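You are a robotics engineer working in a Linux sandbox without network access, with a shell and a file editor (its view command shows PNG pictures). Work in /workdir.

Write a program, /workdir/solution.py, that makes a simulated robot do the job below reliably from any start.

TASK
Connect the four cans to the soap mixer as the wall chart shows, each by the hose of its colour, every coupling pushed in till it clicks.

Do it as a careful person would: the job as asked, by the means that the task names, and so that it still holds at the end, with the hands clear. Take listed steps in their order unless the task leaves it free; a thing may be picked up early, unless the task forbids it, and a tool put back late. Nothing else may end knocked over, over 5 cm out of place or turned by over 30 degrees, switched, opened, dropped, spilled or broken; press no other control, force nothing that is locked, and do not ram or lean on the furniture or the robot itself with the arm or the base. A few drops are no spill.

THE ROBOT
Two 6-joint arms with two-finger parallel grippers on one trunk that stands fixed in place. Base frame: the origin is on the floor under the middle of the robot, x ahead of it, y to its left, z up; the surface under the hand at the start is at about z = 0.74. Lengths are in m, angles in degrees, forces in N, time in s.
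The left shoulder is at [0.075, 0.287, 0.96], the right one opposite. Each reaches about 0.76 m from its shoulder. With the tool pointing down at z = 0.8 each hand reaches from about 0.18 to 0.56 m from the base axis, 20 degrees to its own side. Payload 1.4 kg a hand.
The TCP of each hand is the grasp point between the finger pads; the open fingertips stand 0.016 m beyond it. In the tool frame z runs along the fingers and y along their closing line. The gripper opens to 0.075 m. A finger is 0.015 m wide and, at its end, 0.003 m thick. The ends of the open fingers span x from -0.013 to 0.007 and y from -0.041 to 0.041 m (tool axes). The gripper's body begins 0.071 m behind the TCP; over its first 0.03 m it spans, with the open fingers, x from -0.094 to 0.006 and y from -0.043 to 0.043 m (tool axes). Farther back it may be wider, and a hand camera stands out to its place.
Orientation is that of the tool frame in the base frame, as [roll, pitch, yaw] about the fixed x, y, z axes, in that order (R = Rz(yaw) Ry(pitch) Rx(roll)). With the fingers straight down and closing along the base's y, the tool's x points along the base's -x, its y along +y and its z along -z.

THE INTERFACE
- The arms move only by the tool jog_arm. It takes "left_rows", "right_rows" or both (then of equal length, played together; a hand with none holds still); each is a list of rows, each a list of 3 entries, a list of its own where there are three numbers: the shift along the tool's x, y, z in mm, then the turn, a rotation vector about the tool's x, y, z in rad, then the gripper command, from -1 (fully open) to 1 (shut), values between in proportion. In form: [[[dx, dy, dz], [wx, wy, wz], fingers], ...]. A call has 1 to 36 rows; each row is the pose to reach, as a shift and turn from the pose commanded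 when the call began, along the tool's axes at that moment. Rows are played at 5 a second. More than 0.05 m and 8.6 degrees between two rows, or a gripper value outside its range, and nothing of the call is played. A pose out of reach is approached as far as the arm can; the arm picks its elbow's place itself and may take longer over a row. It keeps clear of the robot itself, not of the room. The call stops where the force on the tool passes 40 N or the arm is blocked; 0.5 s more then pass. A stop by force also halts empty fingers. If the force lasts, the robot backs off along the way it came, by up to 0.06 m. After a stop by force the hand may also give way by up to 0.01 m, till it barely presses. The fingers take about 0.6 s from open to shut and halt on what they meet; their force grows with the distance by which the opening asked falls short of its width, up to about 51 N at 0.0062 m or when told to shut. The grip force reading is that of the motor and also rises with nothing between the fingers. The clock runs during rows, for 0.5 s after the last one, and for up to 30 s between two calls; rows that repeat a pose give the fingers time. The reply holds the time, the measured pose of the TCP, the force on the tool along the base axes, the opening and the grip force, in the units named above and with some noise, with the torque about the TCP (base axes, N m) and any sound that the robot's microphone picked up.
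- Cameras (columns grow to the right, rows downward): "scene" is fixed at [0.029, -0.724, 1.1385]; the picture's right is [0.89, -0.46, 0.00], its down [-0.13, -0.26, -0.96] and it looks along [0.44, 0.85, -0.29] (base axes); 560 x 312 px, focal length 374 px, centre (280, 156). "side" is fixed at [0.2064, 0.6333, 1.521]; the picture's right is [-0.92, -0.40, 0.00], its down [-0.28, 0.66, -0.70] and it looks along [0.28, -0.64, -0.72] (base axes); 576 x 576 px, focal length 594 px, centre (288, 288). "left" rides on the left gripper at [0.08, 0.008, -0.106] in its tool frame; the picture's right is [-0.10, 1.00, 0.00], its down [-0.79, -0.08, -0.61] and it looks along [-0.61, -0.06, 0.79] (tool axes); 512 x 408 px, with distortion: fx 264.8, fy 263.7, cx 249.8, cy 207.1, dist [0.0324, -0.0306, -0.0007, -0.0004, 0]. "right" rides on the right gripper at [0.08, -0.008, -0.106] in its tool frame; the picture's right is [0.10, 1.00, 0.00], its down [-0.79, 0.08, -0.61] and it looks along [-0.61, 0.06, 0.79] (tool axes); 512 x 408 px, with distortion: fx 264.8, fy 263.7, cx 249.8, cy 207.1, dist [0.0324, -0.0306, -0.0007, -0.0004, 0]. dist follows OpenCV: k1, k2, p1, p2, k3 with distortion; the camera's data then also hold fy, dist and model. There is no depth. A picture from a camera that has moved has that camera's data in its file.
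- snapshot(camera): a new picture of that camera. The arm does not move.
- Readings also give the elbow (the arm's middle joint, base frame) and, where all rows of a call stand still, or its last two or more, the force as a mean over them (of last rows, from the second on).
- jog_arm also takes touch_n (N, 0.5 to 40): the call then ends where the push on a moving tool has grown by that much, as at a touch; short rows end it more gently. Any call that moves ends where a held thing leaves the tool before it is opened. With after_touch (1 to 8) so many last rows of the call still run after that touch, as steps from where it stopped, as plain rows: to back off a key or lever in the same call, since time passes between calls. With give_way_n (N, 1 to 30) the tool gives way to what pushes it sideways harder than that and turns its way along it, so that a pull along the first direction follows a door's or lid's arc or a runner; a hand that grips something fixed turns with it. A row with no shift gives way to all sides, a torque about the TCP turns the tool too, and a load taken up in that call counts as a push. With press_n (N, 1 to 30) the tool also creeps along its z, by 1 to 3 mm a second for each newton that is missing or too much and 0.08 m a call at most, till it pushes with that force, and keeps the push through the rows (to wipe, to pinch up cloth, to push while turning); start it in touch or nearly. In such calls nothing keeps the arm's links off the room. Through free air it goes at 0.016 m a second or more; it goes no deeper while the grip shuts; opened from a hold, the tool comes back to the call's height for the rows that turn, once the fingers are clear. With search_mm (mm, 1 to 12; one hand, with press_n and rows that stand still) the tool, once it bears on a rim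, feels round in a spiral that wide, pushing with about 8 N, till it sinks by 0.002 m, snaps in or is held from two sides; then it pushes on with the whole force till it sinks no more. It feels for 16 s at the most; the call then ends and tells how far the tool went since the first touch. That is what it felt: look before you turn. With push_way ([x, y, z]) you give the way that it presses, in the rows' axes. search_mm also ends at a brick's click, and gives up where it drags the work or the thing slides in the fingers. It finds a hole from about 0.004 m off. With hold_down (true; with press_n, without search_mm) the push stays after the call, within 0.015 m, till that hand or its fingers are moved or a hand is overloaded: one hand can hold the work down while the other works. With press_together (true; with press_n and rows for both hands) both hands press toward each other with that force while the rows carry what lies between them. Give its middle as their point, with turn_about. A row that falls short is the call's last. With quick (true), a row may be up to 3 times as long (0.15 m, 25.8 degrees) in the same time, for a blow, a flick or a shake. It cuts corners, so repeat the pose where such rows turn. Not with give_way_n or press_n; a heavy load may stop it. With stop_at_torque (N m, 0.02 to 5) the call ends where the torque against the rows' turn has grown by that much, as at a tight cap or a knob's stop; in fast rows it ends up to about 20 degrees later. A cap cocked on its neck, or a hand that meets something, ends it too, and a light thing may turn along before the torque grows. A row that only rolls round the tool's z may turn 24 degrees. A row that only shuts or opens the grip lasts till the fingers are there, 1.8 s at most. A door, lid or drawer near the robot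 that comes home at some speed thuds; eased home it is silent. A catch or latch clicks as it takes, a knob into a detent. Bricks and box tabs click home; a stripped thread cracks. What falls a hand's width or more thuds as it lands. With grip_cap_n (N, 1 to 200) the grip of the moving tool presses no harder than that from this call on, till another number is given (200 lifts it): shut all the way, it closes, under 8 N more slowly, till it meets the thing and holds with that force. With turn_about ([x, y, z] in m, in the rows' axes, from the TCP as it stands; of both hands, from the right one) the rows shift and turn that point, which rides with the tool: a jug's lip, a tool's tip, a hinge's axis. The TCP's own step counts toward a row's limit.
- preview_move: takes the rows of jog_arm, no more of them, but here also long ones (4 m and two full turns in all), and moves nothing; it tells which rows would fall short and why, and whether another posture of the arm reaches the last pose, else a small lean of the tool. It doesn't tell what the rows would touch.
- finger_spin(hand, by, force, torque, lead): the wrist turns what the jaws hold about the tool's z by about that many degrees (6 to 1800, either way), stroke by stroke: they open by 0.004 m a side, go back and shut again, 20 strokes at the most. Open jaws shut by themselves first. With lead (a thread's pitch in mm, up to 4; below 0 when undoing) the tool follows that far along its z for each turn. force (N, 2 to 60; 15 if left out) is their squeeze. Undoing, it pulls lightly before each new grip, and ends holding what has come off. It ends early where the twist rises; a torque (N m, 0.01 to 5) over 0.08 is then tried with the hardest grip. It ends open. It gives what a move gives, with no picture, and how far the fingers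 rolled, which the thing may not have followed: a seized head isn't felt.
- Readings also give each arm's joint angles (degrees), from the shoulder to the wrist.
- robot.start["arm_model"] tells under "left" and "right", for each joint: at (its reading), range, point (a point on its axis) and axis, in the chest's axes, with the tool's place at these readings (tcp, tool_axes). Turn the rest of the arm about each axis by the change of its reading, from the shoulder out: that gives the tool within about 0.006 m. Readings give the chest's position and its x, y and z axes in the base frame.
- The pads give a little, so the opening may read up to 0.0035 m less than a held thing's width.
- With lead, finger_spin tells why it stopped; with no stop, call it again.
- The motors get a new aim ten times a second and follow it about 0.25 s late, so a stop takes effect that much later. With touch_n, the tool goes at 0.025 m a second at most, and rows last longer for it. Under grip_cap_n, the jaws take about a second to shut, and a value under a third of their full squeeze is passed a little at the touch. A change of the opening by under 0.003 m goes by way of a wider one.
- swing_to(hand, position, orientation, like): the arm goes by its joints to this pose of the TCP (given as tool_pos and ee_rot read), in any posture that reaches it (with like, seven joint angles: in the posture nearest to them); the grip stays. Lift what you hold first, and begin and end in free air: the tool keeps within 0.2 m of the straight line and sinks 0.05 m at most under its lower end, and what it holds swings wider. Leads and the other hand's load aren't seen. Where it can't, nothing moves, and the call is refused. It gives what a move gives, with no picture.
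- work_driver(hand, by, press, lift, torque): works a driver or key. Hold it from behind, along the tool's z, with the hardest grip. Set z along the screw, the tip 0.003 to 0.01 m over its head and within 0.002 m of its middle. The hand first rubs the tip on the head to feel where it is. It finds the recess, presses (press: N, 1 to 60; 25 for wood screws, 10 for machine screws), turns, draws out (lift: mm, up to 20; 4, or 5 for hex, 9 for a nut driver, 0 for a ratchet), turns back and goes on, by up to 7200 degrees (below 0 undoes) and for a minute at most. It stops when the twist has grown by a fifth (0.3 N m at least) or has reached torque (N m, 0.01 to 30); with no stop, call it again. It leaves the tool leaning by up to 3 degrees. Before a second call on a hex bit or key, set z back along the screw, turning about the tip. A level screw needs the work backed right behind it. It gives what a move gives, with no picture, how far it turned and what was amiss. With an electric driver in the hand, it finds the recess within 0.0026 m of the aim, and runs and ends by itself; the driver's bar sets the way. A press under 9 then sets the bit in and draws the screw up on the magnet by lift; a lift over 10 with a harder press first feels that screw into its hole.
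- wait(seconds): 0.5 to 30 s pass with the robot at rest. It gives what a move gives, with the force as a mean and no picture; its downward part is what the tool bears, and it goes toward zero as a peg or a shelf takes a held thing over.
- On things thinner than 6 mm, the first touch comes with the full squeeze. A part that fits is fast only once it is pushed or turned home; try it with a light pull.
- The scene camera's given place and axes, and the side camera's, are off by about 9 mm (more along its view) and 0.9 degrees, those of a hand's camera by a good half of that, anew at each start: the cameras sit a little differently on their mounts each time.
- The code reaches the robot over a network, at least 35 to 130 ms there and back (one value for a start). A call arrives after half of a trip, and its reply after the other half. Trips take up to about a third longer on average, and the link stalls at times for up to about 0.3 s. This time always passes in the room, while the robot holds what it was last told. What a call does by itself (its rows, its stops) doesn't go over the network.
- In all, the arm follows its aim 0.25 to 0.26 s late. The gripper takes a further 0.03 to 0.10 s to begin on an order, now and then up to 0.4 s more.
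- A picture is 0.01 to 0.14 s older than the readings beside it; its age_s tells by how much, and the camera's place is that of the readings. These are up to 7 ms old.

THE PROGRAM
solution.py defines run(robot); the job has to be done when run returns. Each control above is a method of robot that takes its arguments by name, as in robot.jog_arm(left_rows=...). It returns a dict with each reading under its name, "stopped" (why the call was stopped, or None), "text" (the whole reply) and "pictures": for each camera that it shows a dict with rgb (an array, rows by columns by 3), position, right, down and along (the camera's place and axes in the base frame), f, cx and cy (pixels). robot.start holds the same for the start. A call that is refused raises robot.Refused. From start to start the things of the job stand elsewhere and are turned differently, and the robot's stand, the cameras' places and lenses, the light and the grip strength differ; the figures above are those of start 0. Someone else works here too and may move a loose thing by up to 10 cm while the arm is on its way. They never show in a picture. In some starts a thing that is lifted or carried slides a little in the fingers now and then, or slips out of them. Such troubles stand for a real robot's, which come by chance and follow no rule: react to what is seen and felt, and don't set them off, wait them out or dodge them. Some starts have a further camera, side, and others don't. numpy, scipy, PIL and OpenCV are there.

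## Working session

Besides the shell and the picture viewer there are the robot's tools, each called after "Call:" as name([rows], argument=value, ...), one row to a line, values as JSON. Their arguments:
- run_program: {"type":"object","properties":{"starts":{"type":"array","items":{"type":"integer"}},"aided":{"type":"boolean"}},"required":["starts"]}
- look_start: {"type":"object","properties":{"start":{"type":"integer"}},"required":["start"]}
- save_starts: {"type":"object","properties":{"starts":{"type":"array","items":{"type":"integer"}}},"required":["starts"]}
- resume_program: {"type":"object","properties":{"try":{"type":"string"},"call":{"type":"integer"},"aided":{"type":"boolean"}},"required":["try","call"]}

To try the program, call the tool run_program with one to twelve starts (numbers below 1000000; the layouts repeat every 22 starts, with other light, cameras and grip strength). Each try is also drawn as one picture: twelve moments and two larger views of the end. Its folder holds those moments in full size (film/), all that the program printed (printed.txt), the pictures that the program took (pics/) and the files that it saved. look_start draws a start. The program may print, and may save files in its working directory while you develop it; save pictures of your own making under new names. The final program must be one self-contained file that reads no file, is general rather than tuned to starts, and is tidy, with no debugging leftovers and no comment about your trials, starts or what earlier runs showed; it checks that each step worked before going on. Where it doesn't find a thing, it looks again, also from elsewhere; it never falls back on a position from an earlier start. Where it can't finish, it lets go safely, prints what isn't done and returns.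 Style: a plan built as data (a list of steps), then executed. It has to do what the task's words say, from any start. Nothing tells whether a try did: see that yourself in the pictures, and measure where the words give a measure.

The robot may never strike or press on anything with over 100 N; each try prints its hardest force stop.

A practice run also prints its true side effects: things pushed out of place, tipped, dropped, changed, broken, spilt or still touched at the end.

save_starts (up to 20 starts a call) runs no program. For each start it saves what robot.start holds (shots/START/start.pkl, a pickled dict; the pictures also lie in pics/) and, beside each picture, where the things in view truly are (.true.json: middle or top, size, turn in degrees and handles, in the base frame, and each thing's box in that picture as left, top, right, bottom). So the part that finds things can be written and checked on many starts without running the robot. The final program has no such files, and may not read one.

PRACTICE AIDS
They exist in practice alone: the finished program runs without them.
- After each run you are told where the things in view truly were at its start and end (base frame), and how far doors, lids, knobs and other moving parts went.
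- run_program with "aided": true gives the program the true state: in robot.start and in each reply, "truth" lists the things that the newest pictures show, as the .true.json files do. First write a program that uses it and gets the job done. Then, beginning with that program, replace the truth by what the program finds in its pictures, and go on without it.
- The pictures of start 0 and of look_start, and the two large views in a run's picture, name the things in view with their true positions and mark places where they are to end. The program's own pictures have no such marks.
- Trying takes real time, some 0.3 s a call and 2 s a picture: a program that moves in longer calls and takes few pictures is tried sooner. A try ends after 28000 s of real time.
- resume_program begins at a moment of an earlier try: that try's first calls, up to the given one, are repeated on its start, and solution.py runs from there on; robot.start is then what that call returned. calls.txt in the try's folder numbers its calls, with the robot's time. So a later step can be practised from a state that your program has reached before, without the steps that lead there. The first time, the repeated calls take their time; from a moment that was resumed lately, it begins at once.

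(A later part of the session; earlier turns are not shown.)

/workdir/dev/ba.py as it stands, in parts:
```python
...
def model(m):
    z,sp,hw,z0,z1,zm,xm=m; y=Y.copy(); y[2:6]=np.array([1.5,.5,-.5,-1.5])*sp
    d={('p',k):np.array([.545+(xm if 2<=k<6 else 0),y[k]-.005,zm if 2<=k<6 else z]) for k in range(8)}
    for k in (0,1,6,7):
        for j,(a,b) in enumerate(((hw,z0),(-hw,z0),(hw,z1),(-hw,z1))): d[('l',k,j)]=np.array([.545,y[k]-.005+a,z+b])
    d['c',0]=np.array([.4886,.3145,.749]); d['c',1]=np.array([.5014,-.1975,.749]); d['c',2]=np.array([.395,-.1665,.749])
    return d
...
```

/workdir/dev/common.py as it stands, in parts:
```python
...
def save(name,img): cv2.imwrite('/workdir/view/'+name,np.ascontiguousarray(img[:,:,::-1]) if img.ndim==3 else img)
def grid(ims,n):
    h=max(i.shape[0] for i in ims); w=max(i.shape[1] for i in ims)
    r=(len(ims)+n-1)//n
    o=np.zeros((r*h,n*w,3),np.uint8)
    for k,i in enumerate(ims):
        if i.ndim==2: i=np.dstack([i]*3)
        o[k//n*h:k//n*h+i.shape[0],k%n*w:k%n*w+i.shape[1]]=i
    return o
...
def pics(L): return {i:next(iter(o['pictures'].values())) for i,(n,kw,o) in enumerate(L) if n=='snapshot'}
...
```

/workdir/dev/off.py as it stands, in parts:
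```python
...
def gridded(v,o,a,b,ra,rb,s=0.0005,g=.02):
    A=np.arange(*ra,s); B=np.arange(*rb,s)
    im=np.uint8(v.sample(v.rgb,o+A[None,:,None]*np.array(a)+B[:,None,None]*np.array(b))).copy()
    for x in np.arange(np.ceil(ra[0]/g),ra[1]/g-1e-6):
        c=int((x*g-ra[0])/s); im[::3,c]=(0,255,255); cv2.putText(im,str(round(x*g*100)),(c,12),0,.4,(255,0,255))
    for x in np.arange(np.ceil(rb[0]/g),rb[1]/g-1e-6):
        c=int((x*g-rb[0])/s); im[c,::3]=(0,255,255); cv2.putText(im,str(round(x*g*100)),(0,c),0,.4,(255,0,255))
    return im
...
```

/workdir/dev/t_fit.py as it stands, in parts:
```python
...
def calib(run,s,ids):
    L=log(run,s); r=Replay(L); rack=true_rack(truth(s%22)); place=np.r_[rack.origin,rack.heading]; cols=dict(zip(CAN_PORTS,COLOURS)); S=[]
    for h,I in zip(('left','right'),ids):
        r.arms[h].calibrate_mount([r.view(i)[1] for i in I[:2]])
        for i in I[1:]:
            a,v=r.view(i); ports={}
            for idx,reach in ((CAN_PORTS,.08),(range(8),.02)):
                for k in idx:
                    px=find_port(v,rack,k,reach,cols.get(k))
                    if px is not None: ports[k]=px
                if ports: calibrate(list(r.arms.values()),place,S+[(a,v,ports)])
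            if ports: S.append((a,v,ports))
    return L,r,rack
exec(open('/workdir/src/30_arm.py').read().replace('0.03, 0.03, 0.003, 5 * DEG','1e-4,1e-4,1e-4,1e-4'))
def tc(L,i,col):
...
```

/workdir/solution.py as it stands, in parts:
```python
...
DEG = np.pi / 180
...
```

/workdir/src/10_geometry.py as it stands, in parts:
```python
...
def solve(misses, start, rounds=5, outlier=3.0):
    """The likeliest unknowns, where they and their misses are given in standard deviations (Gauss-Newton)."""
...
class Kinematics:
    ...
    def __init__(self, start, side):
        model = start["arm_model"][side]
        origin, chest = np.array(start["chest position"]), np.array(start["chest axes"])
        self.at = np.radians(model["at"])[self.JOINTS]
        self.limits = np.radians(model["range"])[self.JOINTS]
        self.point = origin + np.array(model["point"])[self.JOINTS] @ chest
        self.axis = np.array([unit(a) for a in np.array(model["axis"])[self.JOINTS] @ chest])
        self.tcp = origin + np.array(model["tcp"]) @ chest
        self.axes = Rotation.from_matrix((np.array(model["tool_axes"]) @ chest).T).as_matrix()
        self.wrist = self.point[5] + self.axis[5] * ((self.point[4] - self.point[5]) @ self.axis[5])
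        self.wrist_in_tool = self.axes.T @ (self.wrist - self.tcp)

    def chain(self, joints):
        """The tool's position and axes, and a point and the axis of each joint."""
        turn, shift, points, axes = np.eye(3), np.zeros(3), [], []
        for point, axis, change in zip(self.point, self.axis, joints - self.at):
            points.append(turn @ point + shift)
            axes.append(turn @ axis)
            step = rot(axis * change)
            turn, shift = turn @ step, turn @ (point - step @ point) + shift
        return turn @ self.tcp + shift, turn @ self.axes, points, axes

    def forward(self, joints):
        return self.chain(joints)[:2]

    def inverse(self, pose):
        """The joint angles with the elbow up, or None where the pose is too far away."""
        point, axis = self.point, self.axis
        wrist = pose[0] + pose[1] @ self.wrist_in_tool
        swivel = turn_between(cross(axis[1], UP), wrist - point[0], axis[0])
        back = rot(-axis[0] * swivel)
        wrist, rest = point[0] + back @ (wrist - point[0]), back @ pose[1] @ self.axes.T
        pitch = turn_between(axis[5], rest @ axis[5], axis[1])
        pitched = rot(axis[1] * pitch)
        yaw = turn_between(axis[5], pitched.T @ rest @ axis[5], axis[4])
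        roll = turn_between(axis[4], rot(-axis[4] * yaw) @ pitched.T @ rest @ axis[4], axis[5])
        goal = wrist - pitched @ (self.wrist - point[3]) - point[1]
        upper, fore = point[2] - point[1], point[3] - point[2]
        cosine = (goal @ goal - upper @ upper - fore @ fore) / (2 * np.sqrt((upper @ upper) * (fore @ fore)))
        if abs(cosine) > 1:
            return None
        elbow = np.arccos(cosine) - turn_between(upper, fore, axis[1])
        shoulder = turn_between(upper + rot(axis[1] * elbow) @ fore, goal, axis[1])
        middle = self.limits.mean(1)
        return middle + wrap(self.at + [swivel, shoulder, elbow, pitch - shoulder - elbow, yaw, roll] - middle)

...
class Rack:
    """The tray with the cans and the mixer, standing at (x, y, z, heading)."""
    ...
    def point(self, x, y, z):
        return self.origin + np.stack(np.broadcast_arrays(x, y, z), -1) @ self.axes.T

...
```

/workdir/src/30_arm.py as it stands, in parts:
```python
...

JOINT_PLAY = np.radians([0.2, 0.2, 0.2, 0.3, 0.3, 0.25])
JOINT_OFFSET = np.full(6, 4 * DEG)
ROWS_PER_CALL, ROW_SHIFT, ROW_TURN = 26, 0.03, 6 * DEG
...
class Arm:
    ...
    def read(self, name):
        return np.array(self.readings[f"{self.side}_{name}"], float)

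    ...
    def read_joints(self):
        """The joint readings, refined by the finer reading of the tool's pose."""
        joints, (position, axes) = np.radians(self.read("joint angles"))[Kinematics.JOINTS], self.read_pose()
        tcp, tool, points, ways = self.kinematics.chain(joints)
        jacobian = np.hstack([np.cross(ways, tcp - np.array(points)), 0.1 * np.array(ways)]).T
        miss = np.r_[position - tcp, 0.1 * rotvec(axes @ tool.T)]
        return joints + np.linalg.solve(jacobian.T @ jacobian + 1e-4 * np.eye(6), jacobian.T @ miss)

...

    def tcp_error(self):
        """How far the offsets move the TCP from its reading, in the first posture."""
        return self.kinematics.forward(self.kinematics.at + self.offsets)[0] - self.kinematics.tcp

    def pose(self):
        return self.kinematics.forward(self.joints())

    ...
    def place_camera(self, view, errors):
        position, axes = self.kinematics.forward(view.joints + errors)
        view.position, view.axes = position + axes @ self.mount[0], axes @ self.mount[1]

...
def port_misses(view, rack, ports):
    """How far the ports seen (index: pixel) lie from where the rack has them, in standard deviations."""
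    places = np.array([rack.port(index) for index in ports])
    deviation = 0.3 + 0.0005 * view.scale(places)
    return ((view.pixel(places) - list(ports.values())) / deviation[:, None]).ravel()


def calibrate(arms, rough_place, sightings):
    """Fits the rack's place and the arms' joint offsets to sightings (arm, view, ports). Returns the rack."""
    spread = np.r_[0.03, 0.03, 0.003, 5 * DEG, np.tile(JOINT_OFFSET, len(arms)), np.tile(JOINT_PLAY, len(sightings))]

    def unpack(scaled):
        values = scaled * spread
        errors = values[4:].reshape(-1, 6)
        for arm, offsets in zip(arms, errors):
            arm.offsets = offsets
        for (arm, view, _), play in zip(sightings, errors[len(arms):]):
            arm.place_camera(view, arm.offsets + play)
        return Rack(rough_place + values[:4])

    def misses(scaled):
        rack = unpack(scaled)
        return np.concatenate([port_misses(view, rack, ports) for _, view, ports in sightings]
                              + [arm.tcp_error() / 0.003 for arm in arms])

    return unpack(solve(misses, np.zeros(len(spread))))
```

```bash
cd /workdir; python3 - <<'E'
s=open('src/10_geometry.py').read()
s=s.replace('''        self.wrist_in_tool = self.axes.T @ (self.wrist - self.tcp)
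''','''        self.wrist_in_tool = self.axes.T @ (self.wrist - self.tcp)
        self.base_shift = np.zeros(3)
''').replace("np.eye(3), np.zeros(3), [], []","np.eye(3), self.base_shift, [], []").replace("wrist = pose[0] + pose[1] @ self.wrist_in_tool","wrist = pose[0] + pose[1] @ self.wrist_in_tool - self.base_shift")
open('src/10_geometry.py','w').write(s)
s=open('src/30_arm.py').read()
s=s.replace('np.full(6, 4 * DEG)','np.radians([0.6, 0.5, 0.6, 2.8, 2.8, 2.8])').replace('[0.2, 0.2, 0.2, 0.3, 0.3, 0.25]','[0.15, 0.12, 0.12, 0.2, 0.2, 0.2]')
s=s.replace("miss = np.r_[position - tcp,","miss = np.r_[position + self.kinematics.base_shift - tcp,")
a=s.index('    def tcp_error'); b=s.index('    def pose(self)')
s=s[:a]+'''    def set_errors(self, offsets, tcp_error):
        """Sets the joints' offsets, and how far the TCP lies from its reading in the first posture."""
        model, self.offsets = self.kinematics, offsets
        model.base_shift = model.base_shift + model.tcp + tcp_error - model.forward(model.at + offsets)[0]

'''+s[b:]
a=s.index('def calibrate(')
s=s[:a]+'''def calibrate(arms, rough_place, sightings):
    """Fits the rack's place and the arms' errors to sightings (arm, view, ports). Returns the rack."""
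    spread = np.concatenate([[0.03, 0.03, 0.002, 5 * DEG]] + [JOINT_OFFSET, [0.0025] * 3] * len(arms)
                            + [JOINT_PLAY] * len(sightings))

    def unpack(scaled):
        change, errors, plays = np.split(scaled * spread, [4, 4 + 9 * len(arms)])
        for arm, error in zip(arms, errors.reshape(-1, 9)):
            arm.set_errors(error[:6], error[6:])
        for (arm, view, _), play in zip(sightings, plays.reshape(-1, 6)):
            arm.place_camera(view, arm.offsets + play)
        return Rack(rough_place + change)

    def misses(scaled):
        rack = unpack(scaled)
        return np.concatenate([port_misses(view, rack, ports) for _, view, ports in sightings])

    return unpack(solve(misses, np.zeros(len(spread))))


'''
open('src/30_arm.py','w').write(s)
E
cd dev; sed -i "s/^exec(open('\/workdir\/src\/30_arm.py').*//" t_fit.py; sed -i 's/if ports: calibrate(list/if ports: rack=calibrate(list/; s/    return L,r,rack/    print("rack",(np.r_[rack.origin,rack.heading]-place)*1000); return L,r,rack/' t_fit.py; python3 t_fit2.py; python3 -c "
from t_fit import *
for s in (0,1,3,4,5,11):
    L=log(4,s); P=pics(L); ids=[[i for i in P if L[i][1]['camera']==h] for h in('left','right')]
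    L,r,rack=calib(4,s,[I[:5] for I in ids])
    if s in(0,1,3,11):
        X,Y,Z=np.eye(3); globals().setdefault('ims',[]).extend(gridded(r.view(i)[1],rack.point(.155,0,0),-Y,-Z,(-.25,.25),(-.42,-.08),.0008,.05) for i in (ids[0][0],ids[1][0],ids[1][1]))
save('a.png',grid(ims,3))
"
```

```text
rack [-0.0485  4.8122 -1.6615 -2.6931]
6 31 err [-8.1 -3.5 -0.2] dh 0.3 pitch 0.7/0 q 0.94 t 0.0 [ -2.1  -0.2 121.3]
6 33 err [-7.1 -2.6  1.6] dh 0.2 pitch 1.6/0 q 0.95 t 0.0 [-0.4 -2.  67.8]
6 35 err [-5.9 -2.5  0. ] dh 0.1 pitch 0.3/0 q 0.86 t 0.0 [-1.4 -1.5 28. ]
6 37 err [-8.  -2.2  2.8] dh 0.1 pitch -2.0/0 q 0.95 t 0.0 [ 0.7 -2.3  5.9]
6 39 err [-6.4 -2.   0.2] dh 1.4 pitch 2.3/0 q 0.71 t 0.0 [-0.7  0.8  8.2]
6 41 err [-6.2 -0.8  0. ] dh 1.3 pitch 3.8/0 q 0.73 t 0.0 [-1.6  0.7  9.3]
6 48 err [-5.1  3.1  0.1] dh -0.5 pitch -14.4/12 q 1.00 t 0.0 [-2.9 -7.6 81.2]
6 53 err [-4.2  3.7 -1.3] dh -2.0 pitch -10.0/12 q 0.71 t 0.0 [39.2  1.  58.6]
6 55 err [-5.8  5.2 -2.6] dh 0.7 pitch -16.2/12 q 0.79 t 0.0 [12.3 -0.2 30.4]
6 57 err [-4.1  4.4 -0.4] dh -0.6 pitch -8.4/11 q 0.56 t 0.0 [-4.  -7.5 13.3]
6 61 err [-2.8  5.4 -0. ] dh -2.1 pitch -10.9/11 q 0.73 t 0.0 [-5.9  0.4 14.9]
6 68 err [-0.9  5.1 -0.2] dh 0.7 pitch -14.4/12 q 0.66 t 0.0 [-5.5  0.7 15. ]
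red [-2.1  6.   0.6] 2.6103275664309376 0.7534246575342466
yellow [ 1.9  3.8 -1.3] 1.401643131002085 0.8769230769230769
yellow [-2.6  5.7  1.3] 3.992596769181538 0.9411764705882353
blue [-3.4  8.6  1.7] -1.6789426351868957 1.0
blue [-3.4  8.8 -0. ] -1.3387903116736815 0.984375
red [-1.3  8.6  1.8] 1.4420184200762622 0.7758620689655172
rack [-0.1877  4.9206 -1.6659 -2.2415]
5 30 err [3.9 2.5 0.3] dh 0.3 pitch 0.2/0 q 0.57 t 0.0 [72.8 -0.7 92.2]
5 35 err [1.6 2.8 1.1] dh -0.1 pitch 0.0/0 q 0.79 t 0.0 [32.1 -0.2 46.2]
5 40 err [ 3.1  2.3 -0.9] dh 1.2 pitch 1.4/0 q 0.97 t 0.0 [ 4.6 -2.5 20.4]
5 42 err [ 4.8  3.  -2.5] dh 0.2 pitch 0.4/0 q 0.90 t 0.0 [-1.8 -4.5 14.4]
5 48 err [ 6.1  1.1 -2.2] dh -1.1 pitch -6.3/0 q 0.63 t 0.0 [-1.6 -0.8 16.4]
5 58 err [ 1.3  1.8 -0.2] dh -2.7 pitch -5.3/0 q 0.55 t 0.0 [-3.5 -1.3 19.1]
rack [ 1.729   4.5117 -1.2782 -6.6588]
rack [ 2.7621  0.772  -1.4486 -5.1673]
rack [  0.1865  -1.8878  -0.792  -12.0853]
rack [ 2.3426  1.5859 -0.8813  2.6177]
rack [ 2.847   2.3293 -1.1149 -2.8953]
rack [ 1.5743  0.3878 -1.2404 -4.6953]
```

View /workdir/view/a.png

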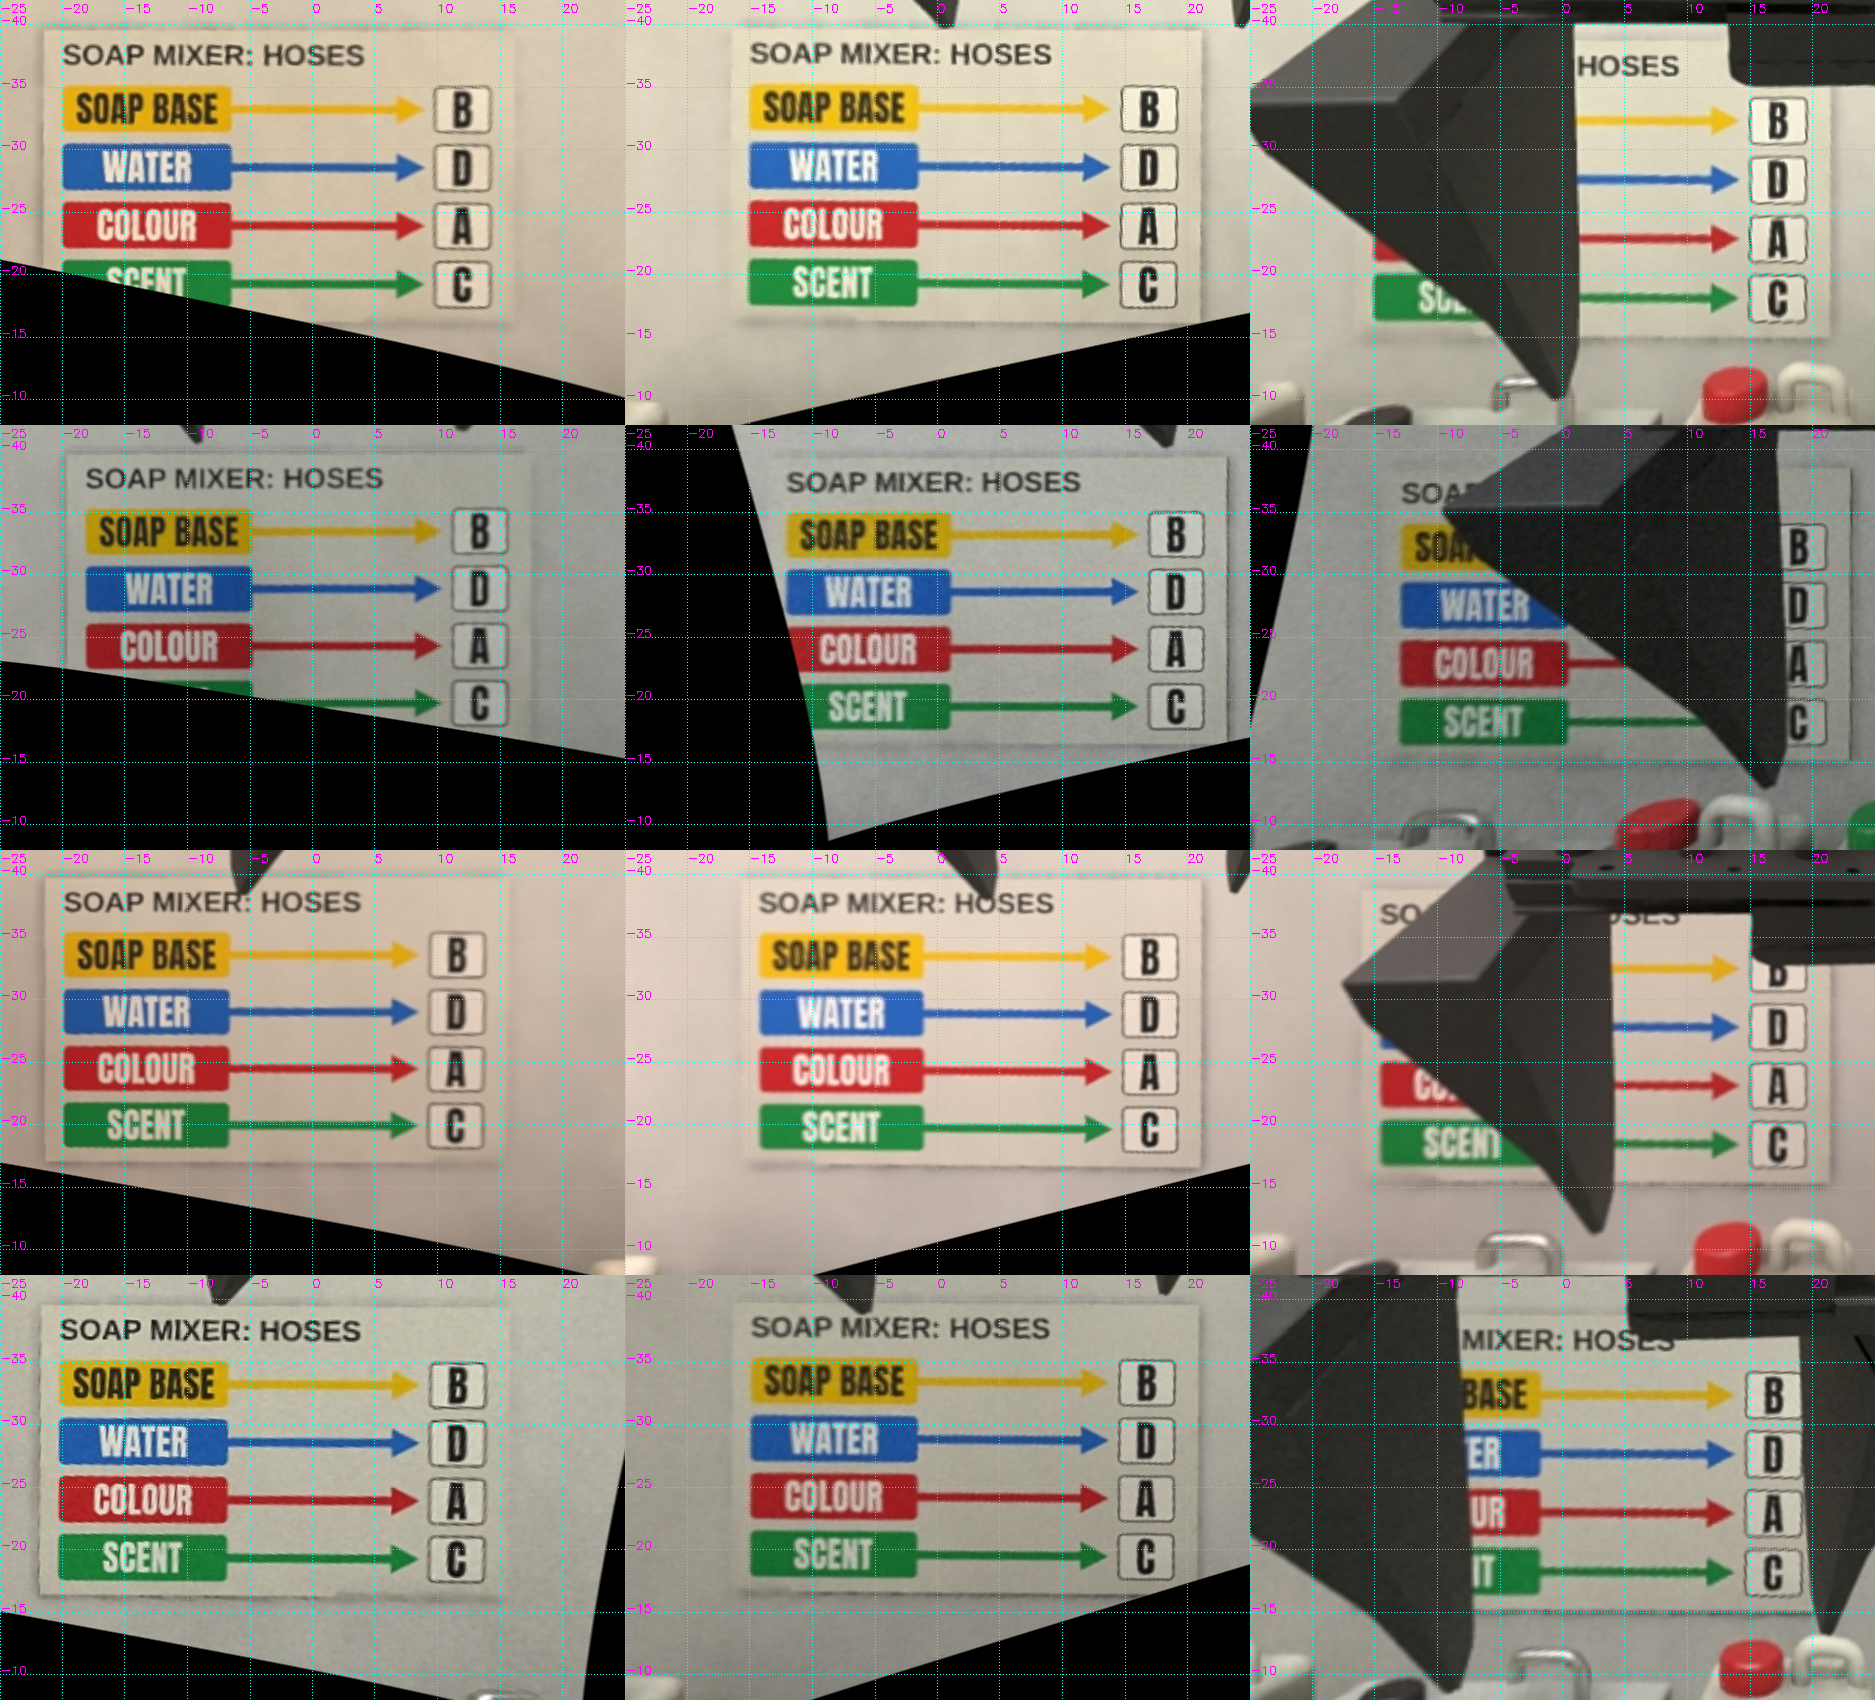

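```bash
cd /workdir && ls -la . src dev runs && cat src/00_head.py src/10_geometry.py
```

```text
.:
total 64
drwxr-xr-x  9 agent agent  4096 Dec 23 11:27 .
drwxr-xr-x 22 root  root   4096 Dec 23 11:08 ..
drwxr-xr-x  2 agent agent  4096 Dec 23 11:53 dev
drwxr-xr-x  2 agent agent  4096 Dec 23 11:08 pics
drwxr-xr-x 11 agent agent  4096 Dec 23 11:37 runs
drwxr-xr-x 42 agent agent  4096 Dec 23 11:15 shots
-rw-r--r--  1 agent agent 28317 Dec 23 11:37 solution.py
drwxr-xr-x  2 agent agent  4096 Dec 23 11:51 src
drwxr-xr-x  3 agent agent  4096 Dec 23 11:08 start0
drwxr-xr-x  2 agent agent  4096 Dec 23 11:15 view

dev:
total 256
drwxr-xr-x 2 agent agent  4096 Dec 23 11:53 .
drwxr-xr-x 9 agent agent  4096 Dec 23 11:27 ..
-rw-r--r-- 1 agent agent  4273 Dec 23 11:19 ba.py
-rw-r--r-- 1 agent agent  3607 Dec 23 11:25 ba2.py
-rw-r--r-- 1 agent agent  1012 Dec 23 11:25 ba3.py
-rw-r--r-- 1 agent agent  7729 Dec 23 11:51 ba4.pkl
-rw-r--r-- 1 agent agent  1350 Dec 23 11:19 cam.py
-rw-r--r-- 1 agent agent  1067 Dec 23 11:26 col.py
-rw-r--r-- 1 agent agent  1306 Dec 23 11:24 common.py
-rw-r--r-- 1 agent agent  1213 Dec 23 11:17 e1.py
-rw-r--r-- 1 agent agent  1607 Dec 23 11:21 e2.py
-rw-r--r-- 1 agent agent  4955 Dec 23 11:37 e3.py
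-rw-r--r-- 1 agent agent 31765 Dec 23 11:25 err.pkl
-rw-r--r-- 1 agent agent  1315 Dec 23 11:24 g1.py
-rw-r--r-- 1 agent agent  3338 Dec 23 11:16 kin.py
-rw-r--r-- 1 agent agent  1043 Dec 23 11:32 lay.py
-rw-r--r-- 1 agent agent  2020 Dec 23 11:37 lib0.py
-rw-r--r-- 1 agent agent 92082 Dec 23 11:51 obs4.pkl
-rw-r--r-- 1 agent agent  1991 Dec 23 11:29 off.py
-rw-r--r-- 1 agent agent   865 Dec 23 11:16 r2.py
-rw-r--r-- 1 agent agent  1555 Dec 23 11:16 reach.py
-rw-r--r-- 1 agent agent   595 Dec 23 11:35 t5.py
-rw-r--r-- 1 agent agent  1126 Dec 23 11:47 t_ba.py
-rw-r--r-- 1 agent agent  1407 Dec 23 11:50 t_ba2.py
-rw-r--r-- 1 agent agent   968 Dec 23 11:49 t_ba3.py
-rw-r--r-- 1 agent agent  1073 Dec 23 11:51 t_ba4.py
-rw-r--r-- 1 agent agent  2134 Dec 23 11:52 t_ba5.py
-rw-r--r-- 1 agent agent   693 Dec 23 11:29 t_cal.py
-rw-r--r-- 1 agent agent  1945 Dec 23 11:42 t_find.py
-rw-r--r-- 1 agent agent  2821 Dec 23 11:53 t_fit.py
-rw-r--r-- 1 agent agent  1277 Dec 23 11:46 t_fit2.py
-rw-r--r-- 1 agent agent   859 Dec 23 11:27 t_guess.py

runs:
total 44
drwxr-xr-x 11 agent agent 4096 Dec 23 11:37 .
drwxr-xr-x  9 agent agent 4096 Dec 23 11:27 ..
drwxr-xr-x  4 agent agent 4096 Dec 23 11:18 003_start0
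drwxr-xr-x  4 agent agent 4096 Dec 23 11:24 004_start0
drwxr-xr-x  4 agent agent 4096 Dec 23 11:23 004_start1
drwxr-xr-x  4 agent agent 4096 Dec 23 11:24 004_start11
drwxr-xr-x  4 agent agent 4096 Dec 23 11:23 004_start3
drwxr-xr-x  4 agent agent 4096 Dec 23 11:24 004_start4
drwxr-xr-x  4 agent agent 4096 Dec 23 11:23 004_start5
drwxr-xr-x  4 agent agent 4096 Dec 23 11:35 005_start0
drwxr-xr-x  4 agent agent 4096 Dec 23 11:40 006_start0

src:
total 48
drwxr-xr-x 2 agent agent 4096 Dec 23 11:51 .
drwxr-xr-x 9 agent agent 4096 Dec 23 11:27 ..
-rw-r--r-- 1 agent agent 1638 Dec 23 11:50 00_head.py
-rw-r--r-- 1 agent agent 6137 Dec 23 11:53 10_geometry.py
-rw-r--r-- 1 agent agent 7628 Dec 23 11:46 20_vision.py
-rw-r--r-- 1 agent agent 7587 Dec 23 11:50 22_couplings.py
-rw-r--r-- 1 agent agent 8365 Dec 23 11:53 30_arm.py
"""Connects the four cans to the soap mixer, each by the hose of its colour, as the wall chart shows.

Lengths are in m and angles in rad. A pose is a pair (position, axes) in the base frame.
"""
import itertools
from dataclasses import dataclass

import cv2
import numpy as np
from scipy.spatial.transform import Rotation

DEG = np.pi / 180
UP = np.array([0.0, 0.0, 1.0])
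BENCH_Z = 0.74

# Hue and its tolerance (degrees) and least saturation of each hose.
COLOURS = {"yellow": (49, 13, 0.52), "blue": (216, 16, 0.42), "red": (358, 11, 0.42), "green": (138, 16, 0.43)}

# The rack's frame: x into the front faces, y to the left of the mixer's middle, z up from the bench.
PORT_Y = (0.315, 0.185, 0.075, 0.025, -0.025, -0.075, -0.185, -0.315)
PORT_Z = 0.055
CAN_PORTS, MIXER_PORTS = (0, 1, 6, 7), (2, 3, 4, 5)
WALL_X = 0.155

# A coupling's outline as (place along its axis, radius), from its middle towards the nipple.
RADIUS, SHOULDER, NIPPLE_END = 0.009, 0.0135, 0.0265
BODY = ((0.0145, 0.007), (0.013, 0.0086), (0.0105, 0.0091), (-0.009, 0.0091), (-0.0125, 0.0087), (-0.0165, 0.0062))
TAPER = ((-0.0165, 0.0062), (-0.0265, 0.004))
HOSE_END = ((-0.0265, 0.0028), (-0.04, 0.0028))
NIPPLE = ((SHOULDER, 0.0041), (0.025, 0.0041), (NIPPLE_END, 0.003))

FULL_OPENING = 0.075
FINGERTIP = np.array([0.007, 0.0, 0.016])
# A finger's outline as (x, z) in the tool frame and its thickness there.
FINGER = np.array([(7, 16, 3), (-3, 16, 3), (-20, -3, 5), (-40, -24, 9), (-60, -37, 14), (-78, -42, 16),
                   (-94, -46, 18), (7, -12, 7), (7, -50, 23), (7, -66, 23)]) / 1000


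class Failed(Exception):
    """A step did not work."""


# ---------------------------------------------------------------- geometry

def unit(v):
    return np.asarray(v, float) / np.linalg.norm(v)


def rot(vector):
    return cv2.Rodrigues(np.asarray(vector, float))[0]


def rotvec(matrix):
    return Rotation.from_matrix(matrix).as_rotvec()


def cross(a, b):
    return np.array([a[1] * b[2] - a[2] * b[1], a[2] * b[0] - a[0] * b[2], a[0] * b[1] - a[1] * b[0]])


def wrap(angle):
    return (angle + np.pi) % (2 * np.pi) - np.pi


def level(heading):
    return np.array([np.cos(heading), np.sin(heading), 0.0])


def heading_of(way):
    return np.arctan2(way[1], way[0])


def turn_between(a, b, axis):
    return np.arctan2(cross(a, b) @ axis, a @ b - (a @ axis) * (b @ axis))


def solve(misses, start, rounds=5, outlier=3.0):
    """The likeliest unknowns, where they and their misses are given in standard deviations (Gauss-Newton)."""
    values = np.array(start, float)
    steps = 1e-3 * np.eye(len(values))
    for number in range(rounds):
        now = misses(values)
        slopes = np.column_stack([misses(values + step) - now for step in steps]) / 1e-3
        weighted = slopes.T / (1 + (now / outlier) ** 2 * (number >= rounds - 3))
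        values -= np.linalg.solve(weighted @ slopes + np.eye(len(values)), weighted @ now + values)
    return values


FINGERS_DOWN = np.diag([-1.0, 1.0, -1.0])


def tool_axes(heading, tilt, roll=0.0):
    """Fingers raised from straight down by tilt towards heading, then rolled about that heading."""
    return rot([0, 0, heading]) @ rot([roll, 0, 0]) @ rot([0, -tilt, 0]) @ FINGERS_DOWN


def tool_angles(axes):
    heading, roll, pitch = Rotation.from_matrix(axes @ FINGERS_DOWN).as_euler("ZXY")
    return np.array([heading, -pitch, roll])


class Kinematics:
    """Forward and inverse kinematics of one arm, from the model that the robot gives."""
    JOINTS = [0, 1, 3, 4, 5, 6]

    def __init__(self, start, side):
        model = start["arm_model"][side]
        origin, chest = np.array(start["chest position"]), np.array(start["chest axes"])
        self.at = np.radians(model["at"])[self.JOINTS]
        self.limits = np.radians(model["range"])[self.JOINTS]
        self.point = origin + np.array(model["point"])[self.JOINTS] @ chest
        self.axis = np.array([unit(a) for a in np.array(model["axis"])[self.JOINTS] @ chest])
        self.tcp = origin + np.array(model["tcp"]) @ chest
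        self.axes = Rotation.from_matrix((np.array(model["tool_axes"]) @ chest).T).as_matrix()
        self.wrist = self.point[5] + self.axis[5] * ((self.point[4] - self.point[5]) @ self.axis[5])
        self.wrist_in_tool = self.axes.T @ (self.wrist - self.tcp)
        self.base_shift = np.zeros(3)

    def chain(self, joints):
        """The tool's position and axes, and a point and the axis of each joint."""
        turn, shift, points, axes = np.eye(3), self.base_shift, [], []
        for point, axis, change in zip(self.point, self.axis, joints - self.at):
            points.append(turn @ point + shift)
            axes.append(turn @ axis)
            step = rot(axis * change)
            turn, shift = turn @ step, turn @ (point - step @ point) + shift
        return turn @ self.tcp + shift, turn @ self.axes, points, axes

    def forward(self, joints):
        return self.chain(joints)[:2]

    def inverse(self, pose):
        """The joint angles with the elbow up, or None where the pose is too far away."""
        point, axis = self.point, self.axis
        wrist = pose[0] + pose[1] @ self.wrist_in_tool - self.base_shift
        swivel = turn_between(cross(axis[1], UP), wrist - point[0], axis[0])
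        back = rot(-axis[0] * swivel)
        wrist, rest = point[0] + back @ (wrist - point[0]), back @ pose[1] @ self.axes.T
        pitch = turn_between(axis[5], rest @ axis[5], axis[1])
        pitched = rot(axis[1] * pitch)
        yaw = turn_between(axis[5], pitched.T @ rest @ axis[5], axis[4])
        roll = turn_between(axis[4], rot(-axis[4] * yaw) @ pitched.T @ rest @ axis[4], axis[5])
        goal = wrist - pitched @ (self.wrist - point[3]) - point[1]
        upper, fore = point[2] - point[1], point[3] - point[2]
        cosine = (goal @ goal - upper @ upper - fore @ fore) / (2 * np.sqrt((upper @ upper) * (fore @ fore)))
        if abs(cosine) > 1:
            return None
        elbow = np.arccos(cosine) - turn_between(upper, fore, axis[1])
        shoulder = turn_between(upper + rot(axis[1] * elbow) @ fore, goal, axis[1])
        middle = self.limits.mean(1)
        return middle + wrap(self.at + [swivel, shoulder, elbow, pitch - shoulder - elbow, yaw, roll] - middle)

    def margin(self, joints):
        return np.minimum(joints - self.limits[:, 0], self.limits[:, 1] - joints).min()


class Rack:
    """The tray with the cans and the mixer, standing at (x, y, z, heading)."""

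    def __init__(self, place):
        self.origin, self.heading = np.array(place[:3]), place[3]
        self.axes = rot([0, 0, self.heading])
        self.inward = self.axes[:, 0]

    def point(self, x, y, z):
        return self.origin + np.stack(np.broadcast_arrays(x, y, z), -1) @ self.axes.T

    def local(self, points):
        return (points - self.origin) @ self.axes

    def port(self, index):
        return self.point(0.0, PORT_Y[index], PORT_Z)


@dataclass
class Coupling:
    """A coupling's middle and the way in which its nipple points."""
    centre: np.ndarray
    axis: np.ndarray

    def along(self, distance):
        return self.centre + distance * self.axis

    def frame(self):
        side = unit(cross(UP, self.axis))
        return np.column_stack([self.axis, side, cross(self.axis, side)])

    def surface(self, outline):
        angles = np.arange(0, 360, 15) * DEG
        points = [(place, radius * np.cos(a), radius * np.sin(a)) for place, radius in outline for a in angles]
        return self.centre + np.array(points) @ self.frame().T

    def seen_from(self, pose):
        return Coupling((self.centre - pose[0]) @ pose[1], self.axis @ pose[1])

    def carried_to(self, pose):
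        return Coupling(pose[0] + pose[1] @ self.centre, pose[1] @ self.axis)
```

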